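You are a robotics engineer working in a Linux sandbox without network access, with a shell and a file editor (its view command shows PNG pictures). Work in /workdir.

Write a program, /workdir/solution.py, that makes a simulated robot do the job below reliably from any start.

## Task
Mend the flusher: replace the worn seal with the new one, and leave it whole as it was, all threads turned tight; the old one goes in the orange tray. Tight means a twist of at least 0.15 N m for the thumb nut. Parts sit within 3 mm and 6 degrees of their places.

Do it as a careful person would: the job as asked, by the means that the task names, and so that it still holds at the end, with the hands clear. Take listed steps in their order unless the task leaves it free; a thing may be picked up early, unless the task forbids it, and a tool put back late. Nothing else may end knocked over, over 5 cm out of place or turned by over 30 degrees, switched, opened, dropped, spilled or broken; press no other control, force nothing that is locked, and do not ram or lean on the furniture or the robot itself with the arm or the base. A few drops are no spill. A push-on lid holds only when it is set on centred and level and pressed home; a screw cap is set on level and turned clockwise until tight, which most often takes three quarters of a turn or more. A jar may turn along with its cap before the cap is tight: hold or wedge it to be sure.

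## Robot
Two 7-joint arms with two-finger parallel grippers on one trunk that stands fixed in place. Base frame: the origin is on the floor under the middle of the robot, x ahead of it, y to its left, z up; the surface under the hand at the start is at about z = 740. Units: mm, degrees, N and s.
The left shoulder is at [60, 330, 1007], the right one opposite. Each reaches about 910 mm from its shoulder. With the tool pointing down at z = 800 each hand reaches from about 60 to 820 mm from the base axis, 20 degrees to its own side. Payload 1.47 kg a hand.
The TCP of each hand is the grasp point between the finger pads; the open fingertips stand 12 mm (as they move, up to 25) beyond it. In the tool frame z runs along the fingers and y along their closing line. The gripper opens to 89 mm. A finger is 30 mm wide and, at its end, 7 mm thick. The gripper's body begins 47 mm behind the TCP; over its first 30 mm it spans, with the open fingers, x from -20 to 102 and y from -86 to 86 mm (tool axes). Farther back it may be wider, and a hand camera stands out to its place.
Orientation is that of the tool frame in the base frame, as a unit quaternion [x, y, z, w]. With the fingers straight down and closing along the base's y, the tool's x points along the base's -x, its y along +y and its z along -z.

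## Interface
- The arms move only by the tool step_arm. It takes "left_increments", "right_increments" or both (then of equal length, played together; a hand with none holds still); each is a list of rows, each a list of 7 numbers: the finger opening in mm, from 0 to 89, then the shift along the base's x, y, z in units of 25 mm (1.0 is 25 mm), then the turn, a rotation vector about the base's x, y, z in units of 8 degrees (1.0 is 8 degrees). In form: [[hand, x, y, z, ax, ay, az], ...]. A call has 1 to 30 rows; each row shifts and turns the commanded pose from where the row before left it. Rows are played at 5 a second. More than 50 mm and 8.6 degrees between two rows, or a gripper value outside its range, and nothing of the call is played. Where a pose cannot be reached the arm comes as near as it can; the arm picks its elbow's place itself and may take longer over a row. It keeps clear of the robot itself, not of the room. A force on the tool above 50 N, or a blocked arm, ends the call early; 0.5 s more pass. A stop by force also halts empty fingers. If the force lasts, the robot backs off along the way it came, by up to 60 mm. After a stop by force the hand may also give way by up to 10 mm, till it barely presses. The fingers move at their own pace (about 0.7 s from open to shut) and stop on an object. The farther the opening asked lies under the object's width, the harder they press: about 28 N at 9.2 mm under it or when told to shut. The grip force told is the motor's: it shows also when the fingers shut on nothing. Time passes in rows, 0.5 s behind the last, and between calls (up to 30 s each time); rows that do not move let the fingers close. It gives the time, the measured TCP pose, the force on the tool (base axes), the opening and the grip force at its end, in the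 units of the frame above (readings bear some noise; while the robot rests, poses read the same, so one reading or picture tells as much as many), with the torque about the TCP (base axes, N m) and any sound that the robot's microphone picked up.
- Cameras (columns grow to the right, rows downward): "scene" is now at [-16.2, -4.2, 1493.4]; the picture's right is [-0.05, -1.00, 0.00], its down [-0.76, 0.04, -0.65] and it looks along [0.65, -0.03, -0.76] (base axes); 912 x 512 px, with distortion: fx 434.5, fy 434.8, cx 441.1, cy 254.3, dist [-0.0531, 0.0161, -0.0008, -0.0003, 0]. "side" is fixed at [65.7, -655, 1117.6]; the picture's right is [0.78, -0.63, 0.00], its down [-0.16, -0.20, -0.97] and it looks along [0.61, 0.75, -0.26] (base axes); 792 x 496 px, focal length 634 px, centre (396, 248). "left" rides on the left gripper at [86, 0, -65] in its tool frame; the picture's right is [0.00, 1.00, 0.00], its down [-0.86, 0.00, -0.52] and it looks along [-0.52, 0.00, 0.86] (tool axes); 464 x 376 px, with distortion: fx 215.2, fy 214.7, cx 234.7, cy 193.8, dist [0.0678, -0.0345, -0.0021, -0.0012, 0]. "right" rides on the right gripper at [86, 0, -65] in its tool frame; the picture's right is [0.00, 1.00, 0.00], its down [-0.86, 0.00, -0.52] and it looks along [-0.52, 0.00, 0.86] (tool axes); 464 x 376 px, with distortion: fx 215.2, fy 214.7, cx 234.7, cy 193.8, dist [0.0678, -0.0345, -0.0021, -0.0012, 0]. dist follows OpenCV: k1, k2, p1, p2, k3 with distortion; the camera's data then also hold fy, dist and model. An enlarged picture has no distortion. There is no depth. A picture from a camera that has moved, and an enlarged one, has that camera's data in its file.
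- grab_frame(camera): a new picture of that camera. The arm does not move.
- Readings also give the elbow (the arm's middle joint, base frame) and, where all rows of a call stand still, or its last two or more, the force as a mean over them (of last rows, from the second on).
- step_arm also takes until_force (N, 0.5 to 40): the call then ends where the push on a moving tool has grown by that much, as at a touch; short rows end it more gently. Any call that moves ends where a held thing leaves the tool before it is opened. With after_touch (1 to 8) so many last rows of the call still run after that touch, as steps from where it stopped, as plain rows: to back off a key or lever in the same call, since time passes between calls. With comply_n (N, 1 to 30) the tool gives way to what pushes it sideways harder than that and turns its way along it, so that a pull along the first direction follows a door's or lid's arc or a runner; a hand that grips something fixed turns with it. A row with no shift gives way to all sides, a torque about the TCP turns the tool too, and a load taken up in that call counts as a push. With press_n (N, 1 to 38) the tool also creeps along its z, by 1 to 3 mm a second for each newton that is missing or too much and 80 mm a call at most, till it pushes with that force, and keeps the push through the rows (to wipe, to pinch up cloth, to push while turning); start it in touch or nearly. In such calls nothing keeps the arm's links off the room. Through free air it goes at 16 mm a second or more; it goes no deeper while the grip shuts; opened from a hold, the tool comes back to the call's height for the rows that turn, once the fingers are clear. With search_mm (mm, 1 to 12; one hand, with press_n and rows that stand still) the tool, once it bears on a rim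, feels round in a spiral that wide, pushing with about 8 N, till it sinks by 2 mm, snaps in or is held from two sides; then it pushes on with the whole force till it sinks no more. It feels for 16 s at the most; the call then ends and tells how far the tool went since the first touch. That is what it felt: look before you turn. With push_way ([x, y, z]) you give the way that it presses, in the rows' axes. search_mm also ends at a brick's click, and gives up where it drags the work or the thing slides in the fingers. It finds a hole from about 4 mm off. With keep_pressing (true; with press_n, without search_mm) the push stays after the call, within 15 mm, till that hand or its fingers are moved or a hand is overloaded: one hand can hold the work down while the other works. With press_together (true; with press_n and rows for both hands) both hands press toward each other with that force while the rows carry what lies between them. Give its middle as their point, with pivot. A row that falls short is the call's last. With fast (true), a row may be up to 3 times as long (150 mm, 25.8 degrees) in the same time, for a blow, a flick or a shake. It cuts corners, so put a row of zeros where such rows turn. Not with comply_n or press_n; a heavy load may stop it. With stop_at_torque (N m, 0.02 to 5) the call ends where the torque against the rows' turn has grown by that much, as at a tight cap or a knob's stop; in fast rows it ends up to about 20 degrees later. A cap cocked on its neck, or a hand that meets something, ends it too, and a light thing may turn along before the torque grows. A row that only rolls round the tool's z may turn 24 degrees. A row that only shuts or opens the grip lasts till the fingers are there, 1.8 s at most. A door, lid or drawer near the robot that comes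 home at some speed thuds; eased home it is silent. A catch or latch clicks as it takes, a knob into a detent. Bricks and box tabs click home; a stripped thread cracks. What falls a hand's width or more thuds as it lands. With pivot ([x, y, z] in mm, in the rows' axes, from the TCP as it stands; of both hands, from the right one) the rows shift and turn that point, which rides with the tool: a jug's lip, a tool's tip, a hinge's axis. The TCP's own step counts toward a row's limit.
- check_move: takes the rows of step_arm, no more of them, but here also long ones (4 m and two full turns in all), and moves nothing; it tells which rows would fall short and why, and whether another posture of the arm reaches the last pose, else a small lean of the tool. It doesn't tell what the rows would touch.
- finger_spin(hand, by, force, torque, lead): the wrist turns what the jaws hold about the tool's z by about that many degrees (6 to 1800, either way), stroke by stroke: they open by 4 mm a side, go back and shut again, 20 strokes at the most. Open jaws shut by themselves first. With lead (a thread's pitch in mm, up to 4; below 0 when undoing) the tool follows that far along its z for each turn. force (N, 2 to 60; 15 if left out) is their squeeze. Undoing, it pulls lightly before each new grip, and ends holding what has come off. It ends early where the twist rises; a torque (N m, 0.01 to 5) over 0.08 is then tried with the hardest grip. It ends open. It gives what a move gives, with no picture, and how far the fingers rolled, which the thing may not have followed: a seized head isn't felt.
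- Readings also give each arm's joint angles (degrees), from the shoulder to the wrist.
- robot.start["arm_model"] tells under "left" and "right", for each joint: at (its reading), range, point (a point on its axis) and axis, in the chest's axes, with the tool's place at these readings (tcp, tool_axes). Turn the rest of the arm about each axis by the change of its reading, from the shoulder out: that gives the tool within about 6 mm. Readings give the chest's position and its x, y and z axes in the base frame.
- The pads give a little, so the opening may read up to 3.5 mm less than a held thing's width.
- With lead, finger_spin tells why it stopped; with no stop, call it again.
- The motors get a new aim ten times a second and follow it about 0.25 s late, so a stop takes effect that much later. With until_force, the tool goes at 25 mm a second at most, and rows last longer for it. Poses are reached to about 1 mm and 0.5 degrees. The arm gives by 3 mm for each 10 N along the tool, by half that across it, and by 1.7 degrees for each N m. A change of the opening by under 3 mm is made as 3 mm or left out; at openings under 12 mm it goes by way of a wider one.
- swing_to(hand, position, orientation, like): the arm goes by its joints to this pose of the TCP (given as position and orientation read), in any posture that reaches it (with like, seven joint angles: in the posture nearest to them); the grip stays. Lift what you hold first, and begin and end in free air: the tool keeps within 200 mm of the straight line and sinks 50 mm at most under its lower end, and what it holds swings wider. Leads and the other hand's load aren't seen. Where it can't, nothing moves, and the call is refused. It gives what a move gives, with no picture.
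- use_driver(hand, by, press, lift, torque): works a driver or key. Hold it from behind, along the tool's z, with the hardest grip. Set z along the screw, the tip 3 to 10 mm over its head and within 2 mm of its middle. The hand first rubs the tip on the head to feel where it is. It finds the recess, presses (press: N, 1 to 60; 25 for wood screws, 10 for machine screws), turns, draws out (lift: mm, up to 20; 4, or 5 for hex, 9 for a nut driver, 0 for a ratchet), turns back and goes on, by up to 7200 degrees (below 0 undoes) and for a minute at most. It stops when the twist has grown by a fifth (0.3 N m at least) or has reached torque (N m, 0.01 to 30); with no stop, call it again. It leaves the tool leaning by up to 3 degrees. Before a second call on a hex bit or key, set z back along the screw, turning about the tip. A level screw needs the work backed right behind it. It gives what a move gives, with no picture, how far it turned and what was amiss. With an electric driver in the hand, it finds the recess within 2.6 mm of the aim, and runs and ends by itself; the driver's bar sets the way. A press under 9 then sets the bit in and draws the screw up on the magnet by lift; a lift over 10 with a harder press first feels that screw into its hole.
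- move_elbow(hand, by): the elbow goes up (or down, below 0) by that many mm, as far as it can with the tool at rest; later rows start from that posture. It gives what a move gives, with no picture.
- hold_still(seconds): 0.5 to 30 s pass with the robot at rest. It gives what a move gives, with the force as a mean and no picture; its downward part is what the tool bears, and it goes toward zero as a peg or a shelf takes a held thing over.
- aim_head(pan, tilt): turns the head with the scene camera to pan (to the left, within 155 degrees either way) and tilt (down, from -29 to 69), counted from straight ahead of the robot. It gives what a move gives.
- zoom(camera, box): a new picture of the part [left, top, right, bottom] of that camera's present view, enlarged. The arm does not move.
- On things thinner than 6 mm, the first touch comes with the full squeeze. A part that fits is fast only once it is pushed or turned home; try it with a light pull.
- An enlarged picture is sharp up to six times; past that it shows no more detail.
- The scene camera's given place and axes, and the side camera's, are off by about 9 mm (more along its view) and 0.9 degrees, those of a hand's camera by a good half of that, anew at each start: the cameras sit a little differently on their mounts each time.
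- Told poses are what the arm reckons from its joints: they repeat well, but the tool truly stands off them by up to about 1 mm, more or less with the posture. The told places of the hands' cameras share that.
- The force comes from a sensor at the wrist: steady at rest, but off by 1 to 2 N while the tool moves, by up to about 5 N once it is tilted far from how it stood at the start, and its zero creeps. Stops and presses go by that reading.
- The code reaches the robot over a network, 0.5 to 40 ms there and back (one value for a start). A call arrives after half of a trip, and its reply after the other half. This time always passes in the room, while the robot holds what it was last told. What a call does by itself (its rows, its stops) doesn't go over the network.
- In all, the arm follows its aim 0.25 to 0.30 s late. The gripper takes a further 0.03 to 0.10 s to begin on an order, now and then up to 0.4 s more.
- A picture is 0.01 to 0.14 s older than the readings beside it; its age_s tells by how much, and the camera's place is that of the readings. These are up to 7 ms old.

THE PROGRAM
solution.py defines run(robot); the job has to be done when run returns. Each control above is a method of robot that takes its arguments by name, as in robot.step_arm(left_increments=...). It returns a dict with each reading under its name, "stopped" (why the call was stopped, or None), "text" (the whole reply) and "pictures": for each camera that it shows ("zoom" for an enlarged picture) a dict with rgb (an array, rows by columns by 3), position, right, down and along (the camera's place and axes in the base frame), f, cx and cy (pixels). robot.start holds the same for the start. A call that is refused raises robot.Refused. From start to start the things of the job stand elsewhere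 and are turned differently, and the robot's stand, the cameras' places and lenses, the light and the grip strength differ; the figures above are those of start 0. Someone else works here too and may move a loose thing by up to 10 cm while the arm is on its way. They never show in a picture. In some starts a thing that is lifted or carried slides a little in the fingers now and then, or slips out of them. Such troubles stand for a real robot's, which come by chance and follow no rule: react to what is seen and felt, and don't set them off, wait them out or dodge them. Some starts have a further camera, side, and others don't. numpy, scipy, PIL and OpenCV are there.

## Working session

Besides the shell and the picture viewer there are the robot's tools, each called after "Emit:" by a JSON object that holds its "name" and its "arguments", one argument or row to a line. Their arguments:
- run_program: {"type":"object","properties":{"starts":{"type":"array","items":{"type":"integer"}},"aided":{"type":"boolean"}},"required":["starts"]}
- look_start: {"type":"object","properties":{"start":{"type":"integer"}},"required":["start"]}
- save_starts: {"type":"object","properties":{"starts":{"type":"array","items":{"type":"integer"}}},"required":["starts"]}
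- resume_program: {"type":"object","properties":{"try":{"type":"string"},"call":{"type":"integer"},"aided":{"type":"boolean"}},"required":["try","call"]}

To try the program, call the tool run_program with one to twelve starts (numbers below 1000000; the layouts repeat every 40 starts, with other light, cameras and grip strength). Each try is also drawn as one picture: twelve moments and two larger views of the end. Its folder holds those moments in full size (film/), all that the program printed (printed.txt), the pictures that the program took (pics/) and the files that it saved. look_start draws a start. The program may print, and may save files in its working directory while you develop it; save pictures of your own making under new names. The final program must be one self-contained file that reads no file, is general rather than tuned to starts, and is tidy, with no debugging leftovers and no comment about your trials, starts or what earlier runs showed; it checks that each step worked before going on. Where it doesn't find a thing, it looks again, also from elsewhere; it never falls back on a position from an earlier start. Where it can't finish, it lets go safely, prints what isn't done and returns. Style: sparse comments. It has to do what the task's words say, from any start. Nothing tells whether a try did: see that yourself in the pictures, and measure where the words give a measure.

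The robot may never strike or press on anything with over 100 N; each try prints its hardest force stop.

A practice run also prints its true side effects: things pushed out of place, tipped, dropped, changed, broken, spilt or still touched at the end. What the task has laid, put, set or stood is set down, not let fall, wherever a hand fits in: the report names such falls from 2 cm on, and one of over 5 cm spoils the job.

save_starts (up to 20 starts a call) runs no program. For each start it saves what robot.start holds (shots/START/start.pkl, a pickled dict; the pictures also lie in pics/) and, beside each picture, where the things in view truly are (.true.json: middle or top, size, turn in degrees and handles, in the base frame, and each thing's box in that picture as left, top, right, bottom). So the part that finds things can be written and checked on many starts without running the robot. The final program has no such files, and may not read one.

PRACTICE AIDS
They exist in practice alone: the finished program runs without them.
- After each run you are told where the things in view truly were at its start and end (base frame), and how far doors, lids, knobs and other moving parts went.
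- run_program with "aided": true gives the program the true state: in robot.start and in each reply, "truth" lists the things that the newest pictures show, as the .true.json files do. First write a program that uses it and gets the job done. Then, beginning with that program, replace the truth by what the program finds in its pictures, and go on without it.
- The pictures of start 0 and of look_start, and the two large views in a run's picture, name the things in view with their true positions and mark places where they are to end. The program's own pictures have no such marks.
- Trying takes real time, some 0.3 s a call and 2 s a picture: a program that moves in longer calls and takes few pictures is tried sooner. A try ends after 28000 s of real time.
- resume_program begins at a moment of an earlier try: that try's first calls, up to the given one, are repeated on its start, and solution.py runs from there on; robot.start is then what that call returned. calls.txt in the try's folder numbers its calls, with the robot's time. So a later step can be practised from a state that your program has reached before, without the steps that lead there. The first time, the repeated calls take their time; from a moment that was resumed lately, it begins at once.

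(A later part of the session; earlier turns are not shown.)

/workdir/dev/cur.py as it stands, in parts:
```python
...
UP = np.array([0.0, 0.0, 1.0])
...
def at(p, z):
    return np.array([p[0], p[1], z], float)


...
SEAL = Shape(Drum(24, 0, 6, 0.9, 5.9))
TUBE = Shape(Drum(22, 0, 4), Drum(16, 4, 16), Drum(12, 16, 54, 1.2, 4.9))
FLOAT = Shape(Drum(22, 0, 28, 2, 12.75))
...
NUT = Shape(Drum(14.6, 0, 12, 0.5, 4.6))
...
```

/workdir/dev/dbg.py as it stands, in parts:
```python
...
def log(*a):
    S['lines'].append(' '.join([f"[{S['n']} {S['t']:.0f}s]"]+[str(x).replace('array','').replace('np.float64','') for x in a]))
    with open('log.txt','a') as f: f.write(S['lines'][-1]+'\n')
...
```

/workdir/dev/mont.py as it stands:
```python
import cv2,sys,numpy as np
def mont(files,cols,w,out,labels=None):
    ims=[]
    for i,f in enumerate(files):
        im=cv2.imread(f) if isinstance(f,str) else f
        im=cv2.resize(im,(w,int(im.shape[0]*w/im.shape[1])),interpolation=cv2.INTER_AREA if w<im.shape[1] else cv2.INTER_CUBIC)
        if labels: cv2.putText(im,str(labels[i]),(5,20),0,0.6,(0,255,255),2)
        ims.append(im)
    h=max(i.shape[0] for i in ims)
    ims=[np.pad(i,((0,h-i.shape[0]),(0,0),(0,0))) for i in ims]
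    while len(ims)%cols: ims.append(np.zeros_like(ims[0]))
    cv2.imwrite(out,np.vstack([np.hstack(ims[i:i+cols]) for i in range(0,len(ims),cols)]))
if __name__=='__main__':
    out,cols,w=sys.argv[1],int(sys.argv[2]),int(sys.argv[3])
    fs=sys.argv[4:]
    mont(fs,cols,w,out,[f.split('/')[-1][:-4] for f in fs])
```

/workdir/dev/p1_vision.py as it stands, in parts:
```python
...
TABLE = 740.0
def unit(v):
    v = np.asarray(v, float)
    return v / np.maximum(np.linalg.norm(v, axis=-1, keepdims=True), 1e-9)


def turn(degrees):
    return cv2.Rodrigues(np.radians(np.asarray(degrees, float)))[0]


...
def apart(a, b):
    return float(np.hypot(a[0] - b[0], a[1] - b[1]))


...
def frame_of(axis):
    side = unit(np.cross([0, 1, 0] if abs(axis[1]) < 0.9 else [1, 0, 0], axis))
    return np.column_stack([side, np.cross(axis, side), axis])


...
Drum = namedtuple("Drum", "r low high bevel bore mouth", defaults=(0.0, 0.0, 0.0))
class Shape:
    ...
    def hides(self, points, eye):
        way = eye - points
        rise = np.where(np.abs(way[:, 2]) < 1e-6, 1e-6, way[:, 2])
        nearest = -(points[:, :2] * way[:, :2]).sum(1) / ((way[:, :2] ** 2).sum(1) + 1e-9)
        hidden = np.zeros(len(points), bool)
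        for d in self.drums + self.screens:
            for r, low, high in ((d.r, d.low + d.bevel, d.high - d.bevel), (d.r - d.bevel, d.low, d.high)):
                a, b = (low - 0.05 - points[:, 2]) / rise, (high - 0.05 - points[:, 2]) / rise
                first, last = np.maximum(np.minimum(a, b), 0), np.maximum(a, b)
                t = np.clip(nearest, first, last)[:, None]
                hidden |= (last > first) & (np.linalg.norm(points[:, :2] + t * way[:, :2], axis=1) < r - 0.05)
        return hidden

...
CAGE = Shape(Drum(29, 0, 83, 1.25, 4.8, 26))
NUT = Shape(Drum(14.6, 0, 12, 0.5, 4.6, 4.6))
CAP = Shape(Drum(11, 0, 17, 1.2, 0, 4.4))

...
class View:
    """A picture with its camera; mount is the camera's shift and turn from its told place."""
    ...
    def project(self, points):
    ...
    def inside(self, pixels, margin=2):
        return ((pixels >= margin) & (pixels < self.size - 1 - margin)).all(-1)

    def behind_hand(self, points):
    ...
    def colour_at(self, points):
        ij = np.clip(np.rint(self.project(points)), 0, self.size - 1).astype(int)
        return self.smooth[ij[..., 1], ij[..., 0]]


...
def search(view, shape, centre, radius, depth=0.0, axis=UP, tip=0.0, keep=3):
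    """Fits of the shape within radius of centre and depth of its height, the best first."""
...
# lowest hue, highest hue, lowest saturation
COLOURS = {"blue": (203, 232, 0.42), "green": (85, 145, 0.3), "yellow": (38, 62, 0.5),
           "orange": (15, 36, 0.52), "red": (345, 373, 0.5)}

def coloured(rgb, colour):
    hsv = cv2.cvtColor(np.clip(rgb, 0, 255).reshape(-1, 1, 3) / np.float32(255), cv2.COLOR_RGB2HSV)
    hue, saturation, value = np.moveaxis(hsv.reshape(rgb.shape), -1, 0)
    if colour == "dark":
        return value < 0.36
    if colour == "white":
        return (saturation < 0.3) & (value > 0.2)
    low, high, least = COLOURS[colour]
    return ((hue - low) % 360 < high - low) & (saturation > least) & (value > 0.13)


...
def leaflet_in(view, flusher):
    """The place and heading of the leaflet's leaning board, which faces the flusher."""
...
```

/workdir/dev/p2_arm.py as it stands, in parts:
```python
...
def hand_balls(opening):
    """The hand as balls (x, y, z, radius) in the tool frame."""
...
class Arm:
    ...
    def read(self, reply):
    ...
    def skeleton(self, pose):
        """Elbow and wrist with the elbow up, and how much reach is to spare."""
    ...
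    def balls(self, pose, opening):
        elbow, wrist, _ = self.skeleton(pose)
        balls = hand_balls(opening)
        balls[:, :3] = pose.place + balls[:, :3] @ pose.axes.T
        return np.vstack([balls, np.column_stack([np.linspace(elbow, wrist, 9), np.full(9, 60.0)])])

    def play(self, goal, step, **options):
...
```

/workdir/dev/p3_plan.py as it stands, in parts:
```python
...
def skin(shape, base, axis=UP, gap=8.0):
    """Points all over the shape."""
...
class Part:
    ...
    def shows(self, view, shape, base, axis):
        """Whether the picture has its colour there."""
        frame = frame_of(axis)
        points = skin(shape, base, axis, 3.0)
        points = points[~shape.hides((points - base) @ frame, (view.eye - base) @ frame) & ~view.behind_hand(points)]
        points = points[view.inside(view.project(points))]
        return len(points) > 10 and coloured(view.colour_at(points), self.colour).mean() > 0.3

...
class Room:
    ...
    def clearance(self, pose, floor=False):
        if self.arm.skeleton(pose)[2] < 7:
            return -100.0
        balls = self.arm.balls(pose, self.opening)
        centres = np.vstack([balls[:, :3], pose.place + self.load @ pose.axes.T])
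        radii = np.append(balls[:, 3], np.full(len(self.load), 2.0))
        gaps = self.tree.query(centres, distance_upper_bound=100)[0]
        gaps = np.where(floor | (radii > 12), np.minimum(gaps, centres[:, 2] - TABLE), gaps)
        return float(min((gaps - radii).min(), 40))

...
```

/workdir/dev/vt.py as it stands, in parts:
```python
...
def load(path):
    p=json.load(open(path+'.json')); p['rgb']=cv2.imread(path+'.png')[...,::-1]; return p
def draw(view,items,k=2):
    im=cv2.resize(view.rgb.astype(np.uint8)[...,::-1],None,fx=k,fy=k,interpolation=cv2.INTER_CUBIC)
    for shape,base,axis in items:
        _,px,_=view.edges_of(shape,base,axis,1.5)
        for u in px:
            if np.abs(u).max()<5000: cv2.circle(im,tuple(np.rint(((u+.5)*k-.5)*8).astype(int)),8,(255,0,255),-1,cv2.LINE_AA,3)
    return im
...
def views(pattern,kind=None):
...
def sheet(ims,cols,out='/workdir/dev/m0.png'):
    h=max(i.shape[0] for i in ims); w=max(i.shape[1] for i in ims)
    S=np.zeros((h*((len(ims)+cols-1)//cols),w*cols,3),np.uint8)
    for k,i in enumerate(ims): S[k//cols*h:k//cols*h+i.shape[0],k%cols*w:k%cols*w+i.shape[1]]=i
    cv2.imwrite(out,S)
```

View /workdir/dev/m0.png

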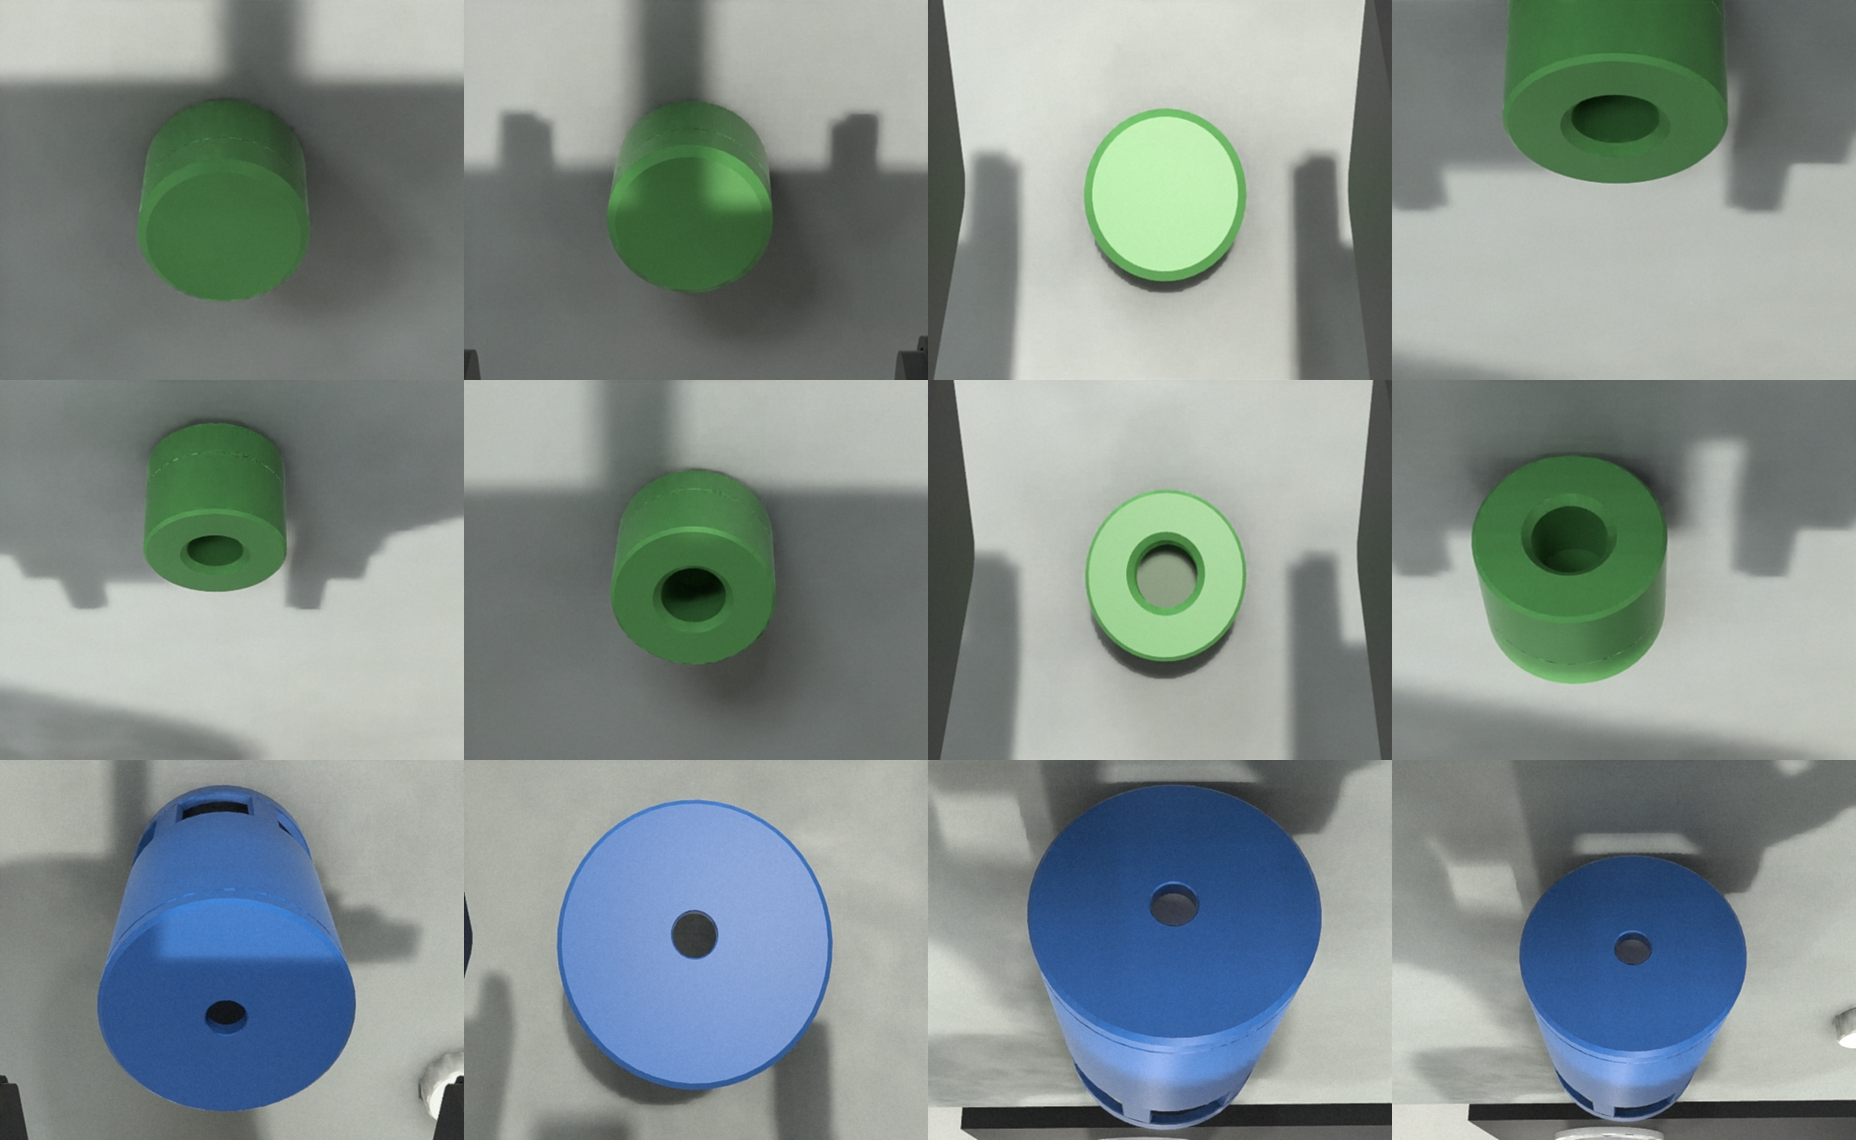

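```bash
cd /workdir/dev; python3 - <<'E'
s=open('p1_vision.py').read()
s=s.replace('''        hidden = np.zeros(len(points), bool)
        for d in self.drums + self.screens:
            for r, low, high in ((d.r, d.low + d.bevel, d.high - d.bevel), (d.r - d.bevel, d.low, d.high)):
                a, b = (low - 0.05 - points[:, 2]) / rise, (high - 0.05 - points[:, 2]) / rise
''','''        z = points[:, 2] + 0.05 * np.sign(rise)
        hidden = np.zeros(len(points), bool)
        for d in self.drums + self.screens:
            for r, low, high in ((d.r, d.low + d.bevel, d.high - d.bevel), (d.r - d.bevel, d.low, d.high)):
                a, b = (low - z) / rise, (high - z) / rise
''')
s=s.replace("Drum(11, 0, 17, 1.2, 0, 4.4)","Drum(11, 0, 17, 1.2, 0, 4.2)")
open('p1_vision.py','w').write(s)
E
cat > t12.py <<'E'
from vt import *
from p3_plan import *
ims=[]
for v,d in views('/workdir/runs/019_start25/views.pkl'):
    if d['kind'] in('part','over') and (286<d['n']<296 or d['n'] in(539,540,542,527)) or d['kind']=='hold' and d['n'] in(282,266): 
        sh={'valve cage':CAGE,'rod cap':CAP}[d['name']]
        ims.append(draw(v,[(sh,d['base'],d['axis'])] if 'base' in d else [],1)); print(d['n'],d['kind'],d.get('base'),d.get('axis'))
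sheet(ims,4)
E
python3 t12.py; grep -n "cage" ../runs/019_start25/log.txt | sed -n '45,70p' | cut -c1-200
```

```text
266 hold [531.18 307.07 804.32] [-1.    0.05  0.  ]
282 hold [509.64 269.64 775.64] [0.   0.01 1.  ]
288 part [510.64 269.66 740.  ] [0. 0. 1.]
289 part [510.64 269.66 740.  ] [0. 0. 1.]
291 over None None
293 over None None
295 over None None
527 over None None
539 part [411.84  49.85 757.  ] [ 0.  0. -1.]
540 part [411.84  49.85 757.  ] [ 0.  0. -1.]
542 over None None
164:[314 697s]   spot valve cage 150 1 0.0
165:[314 697s]   spot valve cage 150 25 0.0
167:[317 708s]   spot valve cage 150 1 0.0
168:[317 708s]   spot valve cage 150 25 0.0
169:[319 719s]   spot valve cage 150 1 0.0
170:[319 719s]   spot valve cage 150 25 0.0
171:[321 728s]   spot valve cage 150 1 0.0
172:[321 728s]   spot valve cage 150 25 0.0
173:[323 740s]   spot valve cage 150 1 0.0
174:[323 740s]   spot valve cage 150 25 0.0
175:[325 749s]   spot valve cage 150 1 0.0
176:[325 749s]   spot valve cage 150 25 0.0
177:[327 759s]   spot valve cage 150 1 0.0
178:[327 759s]   spot valve cage 150 25 0.0
179:[329 772s]   spot valve cage 150 1 0.0
180:[329 772s]   spot valve cage 150 25 0.0
181:[334 790s]   spot valve cage 150 1 0.0
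182:[334 790s]   spot valve cage 150 25 0.0
183:[341 810s]   spot valve cage 150 1 0.0
184:[341 810s]   spot valve cage 150 25 0.0
185:[347 828s]   spot valve cage 150 1 0.0
186:[347 828s]   spot valve cage 150 25 0.0
187:[349 837s]   spot valve cage 150 1 0.0
188:[349 837s]   spot valve cage 150 25 0.0
189:[351 846s]   spot valve cage 150 1 0.0
190:[351 846s]   spot valve cage 150 25 0.0
```

View /workdir/dev/m0.png

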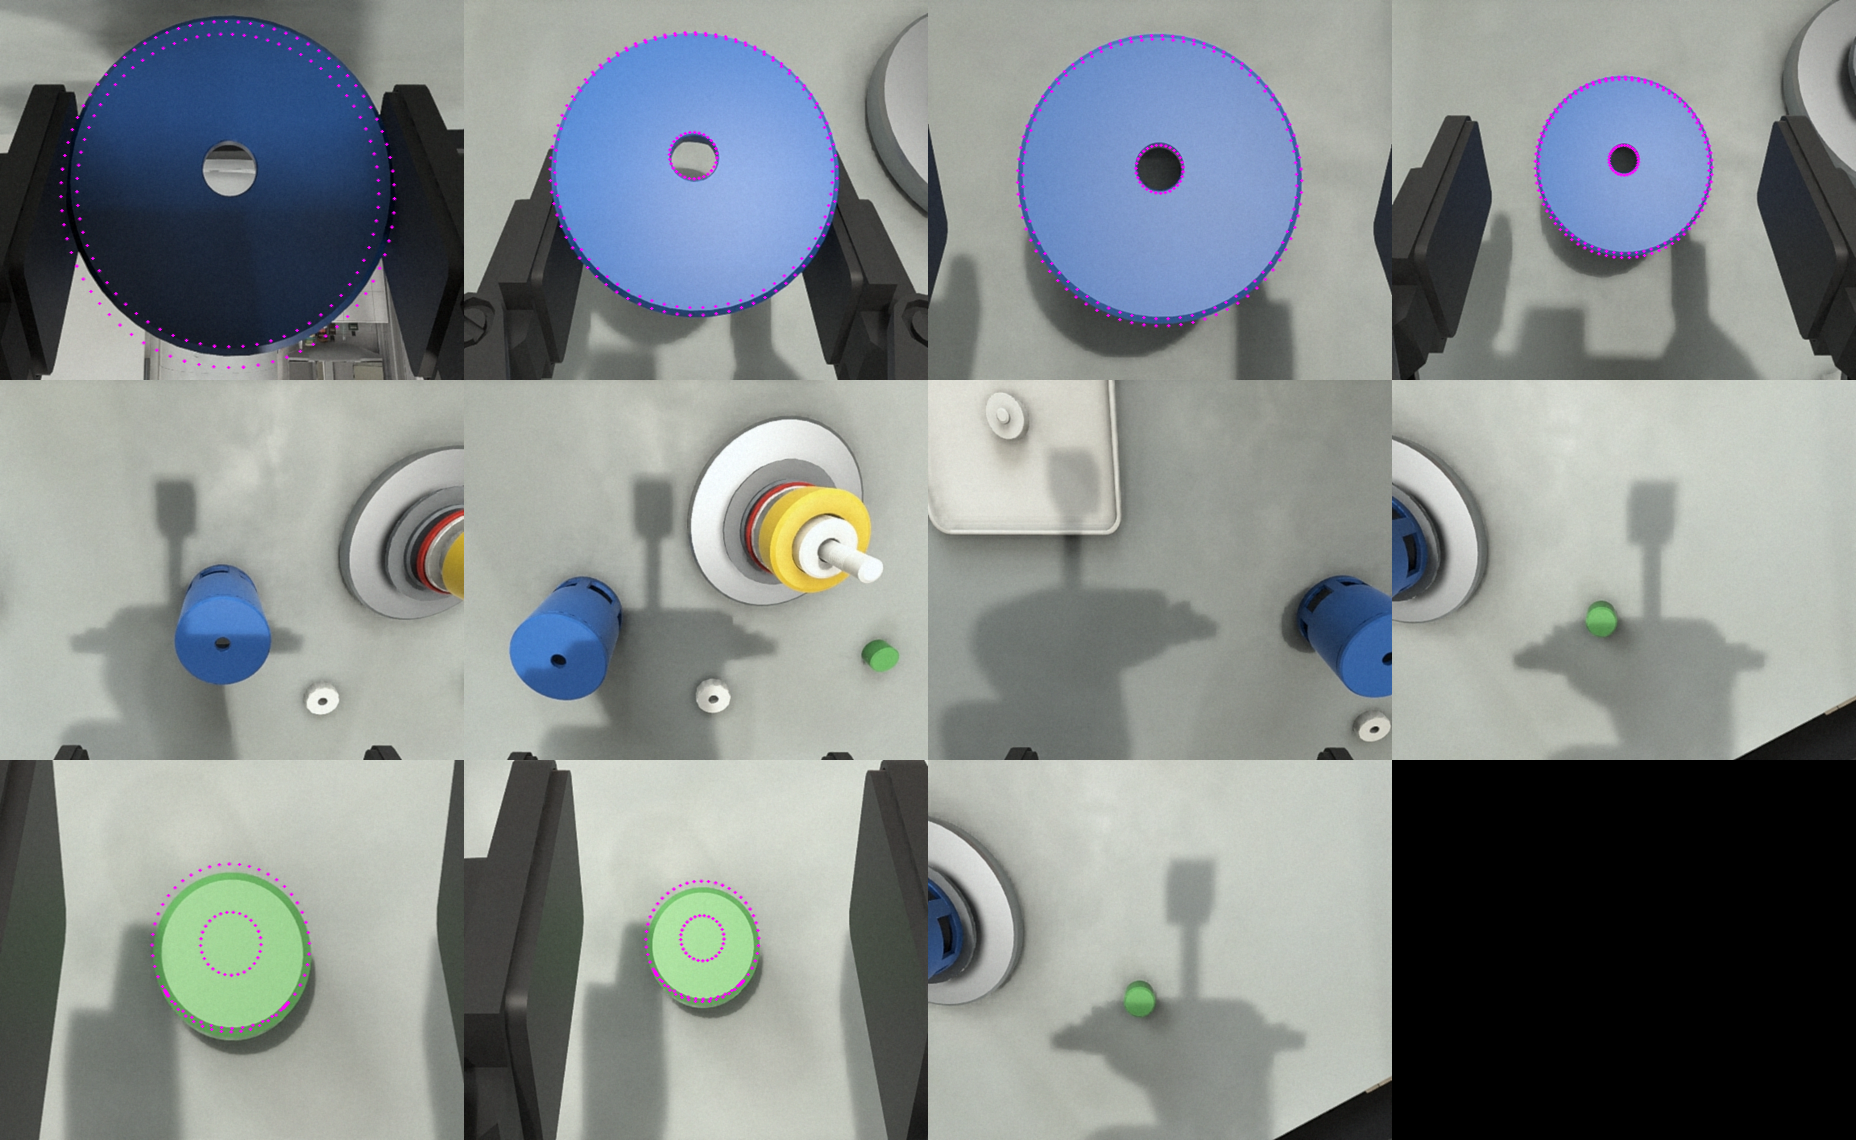

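```bash
cd /workdir/dev; cat > t14.py <<'E'
from vt import *
from p3_plan import *
SH={'worn seal':SEAL,'new seal':SEAL,'lift tube':TUBE,'float':FLOAT,'valve cage':CAGE,'thumb nut':NUT,'rod cap':CAP}
res={}
def hsv(rgb): return cv2.cvtColor(np.clip(rgb,0,255).reshape(-1,1,3).astype(np.float32)/255,cv2.COLOR_RGB2HSV).reshape(-1,3)
for pat in ('013','017','019'):
  for v,d in views(f'/workdir/runs/{pat}_start*/views.pkl'):
    if d['kind'] not in('part','hold') or 'base' not in d: continue
    shape=SH[d['name']]; base=d['base']; axis=d.get('axis',UP)
    if d['kind']=='part' and apart(base,base)>1: continue
    fr=frame_of(axis); p=skin(shape,base,axis,3.0)
    p=p[~shape.hides((p-base)@fr,(v.eye-base)@fr)&~v.behind_hand(p)]; p=p[v.inside(v.project(p))]
    if len(p)<10: continue
    c=hsv(v.colour_at(p)); c[:,0]=np.where(c[:,0]>330,c[:,0]-360,c[:,0])
    res.setdefault(d['name'],[]).append([*np.median(c,0),np.percentile(c[:,1],70),np.percentile(c[:,2],30),np.percentile(c[:,2],70)])
    if d['kind']=='part' and d['name'] in('rod cap','thumb nut'):
        c=hsv(np.median(v.rgb[::7,::7].reshape(-1,3),0)); res.setdefault('table '+d['file'][4:],[]).append([*c[0],0,0,0])
for k,r in res.items():
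    r=np.array(r)
    if k.startswith('table'): print(k,np.median(r,0)[:3],end=' | ')
print()
for k,r in res.items():
    r=np.array(r)
    if not k.startswith('table'): print(k,len(r),'\n',np.percentile(r,[0,3,50,97,100],axis=0))
E
python3 t14.py
```

```text
table start10 [37.91  0.13  0.4 ] | table start13 [79.5   0.06  0.42] | table start16 [132.     0.06   0.51] | table start22 [110.     0.05   0.36] | table start25 [100.53   0.1    0.63] | table start26 [54.55  0.12  0.5 ] | table start27 [73.33  0.09  0.41] | table start34 [64.36  0.07  0.42] | 
rod cap 90 
 [[ 44.72   0.04   0.18   0.04   0.14   0.25]
 [ 79.44   0.1    0.21   0.27   0.19   0.3 ]
 [111.07   0.36   0.39   0.42   0.33   0.45]
 [119.3    0.44   0.79   0.48   0.75   0.84]
 [124.     0.48   0.93   0.52   0.79   0.94]]
thumb nut 56 
 [[ 22.18   0.02   0.34   0.03   0.29   0.39]
 [ 25.53   0.02   0.36   0.03   0.3    0.44]
 [ 45.31   0.07   0.49   0.08   0.4    0.55]
 [125.59   0.16   0.67   0.17   0.58   0.72]
 [163.23   0.17   0.69   0.18   0.62   0.78]]
valve cage 71 
 [[ 90.83   0.05   0.35   0.05   0.24   0.39]
 [174.75   0.07   0.35   0.09   0.28   0.42]
 [217.23   0.48   0.55   0.58   0.44   0.63]
 [220.61   0.58   0.82   0.65   0.8    0.83]
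 [222.19   0.6    0.85   0.66   0.84   0.9 ]]
float 59 
 [[40.43  0.59  0.39  0.67  0.27  0.47]
 [40.5   0.61  0.41  0.67  0.3   0.49]
 [44.94  0.67  0.55  0.73  0.42  0.67]
 [48.03  0.75  0.75  0.78  0.63  0.92]
 [48.36  0.75  0.88  0.79  0.77  1.  ]]
lift tube 62 
 [[ 23.6    0.03   0.39   0.03   0.29   0.5 ]
 [ 24.21   0.03   0.41   0.03   0.3    0.51]
 [ 46.28   0.07   0.57   0.08   0.46   0.71]
 [145.04   0.17   0.79   0.19   0.68   0.9 ]
 [148.76   0.18   0.82   0.19   0.72   0.98]]
worn seal 42 
 [[ 20.24   0.06   0.11   0.08   0.1    0.18]
 [ 20.61   0.08   0.14   0.1    0.12   0.19]
 [ 30.49   0.17   0.33   0.25   0.2    0.39]
 [ 55.59   0.32   0.38   0.55   0.35   0.57]
 [222.63   0.33   0.4    0.59   0.36   0.91]]
new seal 50 
 [[ 2.25  0.05  0.34  0.64  0.3   0.44]
 [ 2.71  0.07  0.38  0.67  0.33  0.65]
 [ 4.38  0.68  0.66  0.72  0.5   0.78]
 [16.53  0.72  0.9   0.77  0.66  0.97]
 [24.11  0.73  0.99  0.77  0.7   1.  ]]
```

```bash
cd /workdir; python3 - <<'E'
import re,glob,numpy as np
for f in sorted(glob.glob('runs/01[79]_start*/trace.txt')):
    J={'left':[],'right':[]}
    for l in open(f):
        J[l.split()[3]].append([int(l.split()[0]),*map(float,re.search(r' j\[(.*?)\]',l).group(1).split())])
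    for s,j in J.items():
        j=np.array(j)
        if len(j)>10: print(f.split('/')[1],s,len(j),j[:,1:].min(0).astype(int),j[:,1:].max(0).astype(int),'flip@',j[np.abs(j[:,3])>100][:1,0])
E
awk '$1>=176 && $1<=206' runs/019_start34/trace.txt | sed 's/ F\[.*T\[[^]]*\]//' | cut -c1-150
```

```text
017_start10 right 138 [ -41  -34  -24   42  -34   41 -138] [ 64  55  43 120  20  94  83] flip@ []
017_start13 right 130 [-41 -34  -9  56 -34  31 -91] [ 24  49  48 132  20  94  84] flip@ []
017_start15 left 317 [ -41  -44  -42   93  -56  -18 -135] [ 84  45  58 158  27 101  83] flip@ []
017_start16 left 230 [ -41  -39  -44   46  -36   -8 -137] [ 84  74  44 130   6  98  80] flip@ []
017_start17 left 104 [ -41  -37  -27  112  -37   24 -152] [ 53  38  62 156  22  96  71] flip@ []
017_start18 left 123 [ -41  -36  -46   90  -25    6 -137] [ 86  34  57 152  12  97  81] flip@ []
017_start19 left 302 [ -53  -46  -30   62  -40  -20 -148] [ 58  67  49 157  52 101  77] flip@ []
017_start20 left 328 [-42 -35 -12  54 -36  -9 -69] [ 40  66  46 135   6  96  81] flip@ []
017_start21 left 326 [ -56  -46  -47   85  -61  -15 -150] [ 70  53  68 151  11 101  88] flip@ []
017_start22 left 191 [-41 -34  -9  50 -34  -5 -69] [ 35  70  44 136   7  94  81] flip@ []
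017_start23 left 323 [-41 -48 -35  87 -27 -37 -72] [ 68  34  49 167  22  94  80] flip@ []
017_start23 right 21 [-52 -36  10  65 -50  46 -18] [ 13  55  66 120  11  98  72] flip@ []
017_start24 left 320 [ -97  -40  -29   86  -68  -23 -101] [ 22  54 104 164 123  94 144] flip@ [190.]
019_start10 right 147 [ -41  -49  -36   44  -59   -2 -138] [ 69  55  42 125  15 104 101] flip@ []
019_start13 left 24 [ -41  -41  -16   73  -32   21 -141] [ 54  52  54 162  24  96  35] flip@ []
019_start13 right 361 [-44 -34 -12  57 -64  -9 -91] [ 61  49  52 126  21  94  84] flip@ []
019_start16 left 364 [ -41  -53  -44   45  -38  -77 -137] [ 84  74  46 169   7  98  82] flip@ []
019_start22 left 326 [-41 -34 -11  48 -35  -5 -69] [ 35  70  45 137   7  96  81] flip@ []
019_start25 left 416 [ -41  -66 -133   44  -55  -67 -159] [118  54  60 168  48 104  82] flip@ [298.]
019_start25 right 38 [ -46  -47    0   45  -25   57 -142] [ 38  46  36 159  14  97  12] flip@ []
019_start26 left 354 [ -41  -45  -43   52  -36  -74 -136] [ 84  71  58 166  17 101  83] flip@ []
019_start27 left 340 [ -41  -38  -46   40  -38  -48 -138] [ 86  52  49 156  24  96  81] flip@ []
019_start27 right 26 [ -41  -35  -20   73  -46  -21 -141] [ 58  47  62 146   6  96  70] flip@ []
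019_start34 left 28 [ -41  -44  -27  101 -102  -13 -141] [ 52  32  69 173  32  98 143] flip@ []
019_start34 right 365 [ -24  -68 -162   43  -87  -17 -140] [175  52  60 152  50 100 105] flip@ [220.]
176 474.4 step_arm right n5 g62 d[ 0.  0. 62.] p[326.1, 186.6, 831.0] w61.9 j[ 68.  21.  -9. 123. -64.   7.  80.] None ['hardest press of base, trunk 
178 476.8 step_arm right n8 g62 d[  0.    0.  301.5] p[325.9, 186.4, 1131.7] w61.9 j[ 58.  -3.   8. 106. -17.  47.  32.] None ['hardest press of base,
179 480.7 step_arm right n16 g62 d[   3.6 -636.7    0.1] p[328.9, -451.0, 1132.1] w61.9 j[ 33. -45. -32. 119. -23. 100.  28.] None ['hardest press of 
180 481.5 step_arm left n1 g89 d[0. 0. 0.] p[329.9, 449.7, 1132.1] w88.8 j[-40. -34.  11. 120.   6.  94.  -7.] None ['hardest press of base, trunk or 
181 483.1 step_arm left n5 g89 d[  -0.5 -195.     0. ] p[329.8, 254.1, 1131.9] w88.8 j[-23. -41.  23. 121.  15.  98. -18.] None ['hardest press of bas
182 489.6 step_arm left n30 g89 d[  -0.2  -30.9 -145.8] p[329.4, 224.5, 984.5] w88.8 j[-17. -44.  30. 146.  21.  75. -20.] None ['hardest press of bas
183 496.2 step_arm left n30 g89 d[  -0.2  -30.9 -145.8] p[329.4, 194.2, 838.2] w88.8 j[-16. -28.  47. 159.  29.  44. -21.] None ['hardest press of bas
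184 497.4 step_arm left n3 g89 d[ -0.   -3.1 -14.6] p[329.8, 191.5, 823.6] w88.8 j[-18. -24.  49. 160.  28.  40. -21.] None ['hardest press of base, t
186 502.5 step_arm left n10 g89 d[  1.4  -0.5 -45. ] p[330.8, 190.8, 777.9] w88.8 j[ -2. -12.  38. 170.  29.  11. -70.] None ['hardest press of base, 
188 505.9 step_arm left n13 g89 d[-1.7 -1.6  0. ] p[329.5, 189.9, 778.1] w88.8 j[-35. -16.  69. 161.  32.  29.  27.] None ['hardest press of base, tru
190 508.1 step_arm left n7 g89 d[0.3 1.7 2.9] p[329.2, 190.6, 781.6] w88.8 j[-24. -13.  56. 162.  24.  28. -17.] None ['hardest press of base, trunk o
193 512.2 step_arm left n4 g89 d[ 0.1  0.3 24.9] p[329.0, 190.9, 806.3] w88.8 j[-16. -19.  48. 161.  26.  35. -43.] None ['hardest press of base, trun
195 516.8 step_arm left n10 g64 d[-2.3 -1.6 24.8] p[327.0, 188.7, 830.8] w64.0 j[ 48. -28. -14. 173. -76.  31. 113.] None ['hardest press of base, tru
197 517.7 step_arm left n1 g64 d[0.  0.6 0. ] p[327.0, 190.1, 830.8] w64.0 j[ 48. -28. -14. 173. -75.  32. 113.] None ['hardest press of base, trunk o
198 520.8 step_arm left n13 g64 d[  0.1   0.  -62. ] p[327.2, 189.7, 768.6] w64.0 j[  46.   -7.  -13.  167. -102.   26.  143.] None ['hardest press of
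199 522.5 step_arm left n1 g36 d[0. 0. 0.] p[327.2, 189.5, 768.8] w43.6 j[  46.   -7.  -13.  167. -102.   26.  143.] None ['hardest press of base, tru
200 523.7 step_arm left n3 g36 d[ 0.  0. 30.] p[327.2, 189.9, 798.2] w43.6 j[ 46. -17. -13. 170. -89.  27. 128.] None ['hardest press of base, trunk o
201 525.2 step_arm left n4 g36 d[ 0.   0.  84.1] p[327.1, 189.5, 882.7] w43.6 j[ 52. -42. -13. 172. -59.  42.  96.] None ['hardest press of base, trun
202 531.7 step_arm left n30 g36 d[148.3 -18.6  -9.1] p[474.0, 171.8, 873.7] w43.6 j[ 44.  -8. -27. 150. -74.  12.  85.] None ['hardest press of base, 
203 538.3 step_arm left n30 g36 d[148.3 -18.6  -9.1] p[621.0, 153.2, 864.5] w43.6 j[ 14.  17.   0. 128. -28.   1.  28.] None ['hardest press of base, 
204 540.1 step_arm left n6 g36 d[29.7 -3.7 -1.8] p[650.4, 150.0, 862.5] w43.6 j[  6.  22.   9. 122. -25.   2.  21.] None ['hardest press of base, trun
206 540.9 step_arm left n1 g36 d[-26.4   5.8   0. ] p[624.6, 156.4, 863.2] w43.6 j[  6.  18.   7. 128. -26.   0.  22.] None ['hardest press of base, t
```

```bash
cd /workdir/dev; python3 - <<'E'
s=open('p1_vision.py').read()
s=s.replace('''"green": (85, 145, 0.3), "yellow": (38, 62, 0.5),''','''"green": (85, 145, 0.42), "yellow": (36, 62, 0.55),''')
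s=s.replace("def coloured(rgb, colour):","def coloured(rgb, colour, glare=0.0):")
s=s.replace("        return value < 0.36\n","        return (saturation < 0.45) & (value < 0.52)\n")
s=s.replace("(saturation > least) & (value > 0.13)","(saturation > least - glare) & (value > 0.13)")
open('p1_vision.py','w').write(s)

s=open('p3_plan.py').read()
s=s.replace("coloured(view.colour_at(points), self.colour).mean() > 0.3","coloured(view.colour_at(points), self.colour, 0.2).mean() > 0.3")
open('p3_plan.py','w').write(s)

s=open('p2_arm.py').read()
s=s.replace('''        elbow, wrist, _ = self.skeleton(pose)
        balls = hand_balls(opening)
        balls[:, :3] = pose.place + balls[:, :3] @ pose.axes.T
        return np.vstack([balls, np.column_stack([np.linspace(elbow, wrist, 9), np.full(9, 60.0)])])
''','''        """Hand and forearm. With the two nearly in line, the wrist may stand on any side of the hand."""
        elbow, wrist, _ = self.skeleton(pose)
        hand = hand_balls(opening)
        hand[:, :3] = pose.place + hand[:, :3] @ pose.axes.T
        flange, bend = pose.place - self.drop * pose.axes[:, 2], np.cross(unit(wrist - elbow), pose.axes[:, 2])
        centres = [*np.linspace(elbow, wrist, 9), wrist + 45 * unit(bend), wrist - 45 * unit(bend), flange]
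        radii = [60] * 11 + [np.interp(np.linalg.norm(bend), [0.55, 0.75], [self.jut + 95, 50])]
        return np.vstack([hand, np.column_stack([centres, radii])])
''')
open('p2_arm.py','w').write(s)
s=open('p3_plan.py').read()
s=s.replace('''        gaps = self.tree.query(centres, distance_upper_bound=100)[0]
        gaps = np.where(floor | (radii > 12), np.minimum(gaps, centres[:, 2] - TABLE), gaps)
''','''        gaps = self.tree.query(centres, distance_upper_bound=radii.max() + 40)[0]
        gaps = np.where(floor | (radii > 12), np.minimum(gaps, centres[:, 2] - TABLE), gaps)
''')
open('p3_plan.py','w').write(s)
E
python3 - <<'E'
import pickle,glob,numpy as np,json
for f in sorted(glob.glob('/workdir/runs/019*/base.pkl')):
    b=pickle.load(open(f,'rb')); p,e=b['table']; p=p[e>0]; print(f.split('/')[-2],p.min(0),p.max(0))
for s in range(40):
    th={}
    for f in glob.glob(f'/workdir/shots/{s}/pics/*.true.json'):
        for t in json.load(open(f))['things']: th[t['name']]=t
    l=th.get('flusher leaflet')
    print(s,th['valve seat']['centre'][:2],th['new seal']['centre'][:2],th['orange tray']['top'][:2],l and (l['centre'][:2],l['yaw']))
E
```

```text
019_start10 [ 290. -850.  740.] [1450.  410.  740.]
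019_start13 [ 290. -850.  740.] [1450.  850.  740.]
019_start16 [ 270. -410.  740.] [1050.  770.  740.]
019_start22 [ 270. -470.  740.] [1450.  750.  740.]
019_start25 [ 130. -570.  740.] [1010.  770.  740.]
019_start26 [ 330. -410.  740.] [1450.  770.  740.]
019_start27 [ 310. -550.  740.] [1450.  670.  740.]
019_start34 [ 150. -850.  740.] [1450.  590.  740.]
0 [621.0, 203.0] [638.0, 368.0] [595.0, -285.0] None
1 [580.0, 204.0] [621.0, 349.0] [597.0, -309.0] None
2 [513.0, 275.0] [640.0, 441.0] [627.0, -190.0] None
3 [493.0, -13.0] [712.0, 362.0] [718.0, -264.0] None
4 [499.0, 89.0] [592.0, 313.0] [609.0, -265.0] None
5 [492.0, 195.0] [669.0, 329.0] [667.0, -206.0] None
6 [547.0, 66.0] [738.0, 477.0] [771.0, -133.0] None
7 [692.0, 178.0] [653.0, 378.0] [610.0, -221.0] None
8 [718.0, 232.0] [652.0, 396.0] [652.0, -124.0] None
9 [568.0, 302.0] [637.0, 471.0] [596.0, -110.0] None
10 [699.0, -96.0] [742.0, -518.0] [686.0, 122.0] ([443.0, -158.0], 93.0)
11 [534.0, 312.0] [634.0, 465.0] [653.0, -104.0] None
12 [625.0, 112.0] [682.0, 299.0] [650.0, -279.0] None
13 [656.0, -115.0] [699.0, -523.0] [653.0, 106.0] ([447.0, -141.0], 89.0)
14 [643.0, 248.0] [676.0, 409.0] [682.0, -179.0] None
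15 [546.0, 134.0] [671.0, 541.0] [605.0, -114.0] None
16 [708.0, 110.0] [695.0, 433.0] [750.0, -143.0] None
17 [384.0, 101.0] [619.0, 488.0] [704.0, -72.0] None
18 [501.0, 102.0] [688.0, 492.0] [693.0, -163.0] None
19 [525.0, 264.0] [645.0, 464.0] [700.0, -169.0] None
20 [696.0, 130.0] [690.0, 357.0] [647.0, -239.0] None
21 [611.0, 262.0] [642.0, 425.0] [642.0, -152.0] None
22 [707.0, 189.0] [716.0, 432.0] [710.0, -184.0] None
23 [580.0, 225.0] [660.0, 351.0] [697.0, -246.0] None
24 [484.0, 371.0] [615.0, 489.0] [627.0, -147.0] None
25 [539.0, 123.0] [600.0, 517.0] [593.0, -115.0] None
26 [546.0, 95.0] [805.0, 454.0] [728.0, -170.0] None
27 [676.0, 93.0] [778.0, 331.0] [757.0, -232.0] None
28 [648.0, 139.0] [729.0, 419.0] [695.0, -180.0] None
29 [720.0, 193.0] [732.0, 377.0] [644.0, -188.0] None
30 [569.0, 357.0] [668.0, 502.0] [679.0, -75.0] None
31 [577.0, 235.0] [618.0, 457.0] [636.0, -116.0] None
32 [667.0, 7.0] [635.0, 420.0] [686.0, -172.0] None
33 [690.0, 179.0] [624.0, 329.0] [669.0, -278.0] None
34 [662.0, -174.0] [633.0, -403.0] [627.0, 151.0] ([422.0, -182.0], 92.0)
35 [664.0, -158.0] [619.0, -388.0] [600.0, 199.0] ([420.0, -157.0], 92.0)
36 [589.0, 12.0] [634.0, 326.0] [591.0, -229.0] None
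37 [472.0, -101.0] [592.0, 330.0] [705.0, -300.0] None
38 [709.0, -134.0] [628.0, -584.0] [702.0, 121.0] ([435.0, -219.0], 88.0)
39 [535.0, 81.0] [692.0, 502.0] [665.0, -157.0] None
```

```bash
cd /workdir/dev; cat > layouts.py <<'E'
import pickle,glob,json
from p3_plan import *
out={}
for s in range(40):
    st=pickle.load(open(f'/workdir/shots/{s}/start.pkl','rb'))
    th={}
    for f in glob.glob(f'/workdir/shots/{s}/pics/*.true.json'):
        for t in json.load(open(f))['things']: th[t['name']]=t
    fl=at(th['valve seat']['centre'],TABLE)
    b=leaflet_in(View(st['pictures']['scene']),fl)
    l=th.get('flusher leaflet')
    if l:
        h=l['yaw']+90; print(s,b,end=' -> ')
        b=(at(l['centre'],TABLE)-92*turn(h*UP)[:,0],h)
    print(s,b)
    st['pictures']={k:dict(v,rgb=np.zeros_like(v['rgb'])) for k,v in st['pictures'].items() if k in('left','right')}
    out[s]=dict(start=st,flusher=fl,seal=at(th['new seal']['centre'],754),tray=at(th['orange tray']['top'],744),board=b)
pickle.dump(out,open('layouts.pkl','wb'))
E
time python3 layouts.py | sed 's/np.float64//;s/array//g'
```

```text
0 (([801.67008609,  72.73122728, 740.        ]), (353.0))
1 (([794.53730819,  12.04367862, 740.        ]), (4.0))
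2 (([1022.,  659.,  740.]), (1.0))
3 (([867.45497141,  99.75609871, 740.        ]), (3.0))
4 (([799.704766  ,  34.34854988, 740.        ]), (355.0))
5 (([832.56780261, 141.68359259, 740.        ]), (351.0))
6 (([901., 195., 740.]), (2.0))
7 (([816.79758772,  78.32789035, 740.        ]), (355.0))
8 (([845., 154., 740.]), (0.0))
9 (([813.26116336, 214.03113002, 740.        ]), (356.0))
10 (([ 551.35943181, -161.29152508,  740.        ]), (183.0)) -> 10 (([ 534.8739172 , -153.18509203,  740.        ]), 183.0)
11 (([1048.79744775,  660.84556837,  740.        ]), (359.0))
12 (([796.66691885,   6.38192668, 740.        ]), (7.0))
13 (([ 534.90839288, -144.68679408,  740.        ]), (179.0)) -> 13 (([ 538.98598795, -142.60562139,  740.        ]), 179.0)
14 (([1112.28312594,  575.20320544,  740.        ]), (1.0))
15 (([793.10442449, 237.73769228, 740.        ]), (4.0))
16 (([833.41818344, 215.73141445, 740.        ]), (352.0))
17 (([805.94707764, 222.29819182, 740.        ]), (357.0))
18 (([867.26485765, 187.43303501, 740.        ]), (4.0))
19 (([781.28661876, 135.41423485, 740.        ]), (354.0))
20 (([801.37507938,  93.29937796, 740.        ]), (2.0))
21 (([809., 205., 740.]), (1.0))
22 (([859.03678851, 167.40664416, 740.        ]), (5.0))
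23 (([874.56460863, 113.43077779, 740.        ]), (358.0))
24 (([1006.,  722.,  740.]), (2.0))
25 (([735.65979419, 195.97236257, 740.        ]), (7.0))
26 (([911.72473901, 201.26563031, 740.        ]), (1.0))
27 (([908.19691889, 119.89694773, 740.        ]), (358.0))
28 (([854.0317923 ,  71.20094985, 740.        ]), (356.0))
29 (([833.4353082 ,  53.08912495, 740.        ]), (353.0))
30 (([1088.,  597.,  740.]), (0.0))
31 (([775.27339611,  89.34973226, 740.        ]), (353.0))
32 (([796.81129237, 109.14875009, 740.        ]), (1.0))
33 (([745.11162678,   4.56672122, 740.        ]), (357.0))
34 (([ 538.17816048, -183.80367431,  740.        ]), (181.0)) -> 34 (([ 513.94395609, -178.7892463 ,  740.        ]), 182.0)
35 (([ 506.59124296, -154.39019858,  740.        ]), (182.0)) -> 35 (([ 511.94395609, -153.7892463 ,  740.        ]), 182.0)
36 (([750.80497736,  96.49468234, 740.        ]), (358.0))
37 (([824.,  46., 740.]), (-2.0))
38 (([ 541.82305411, -218.51112792,  740.        ]), (178.0)) -> 38 (([ 526.94395609, -222.2107537 ,  740.        ]), 178.0)
39 (([796.81733755, 161.97832926, 740.        ]), (352.0))
real	0m49.570s
user	0m48.742s
sys	0m0.968s
```

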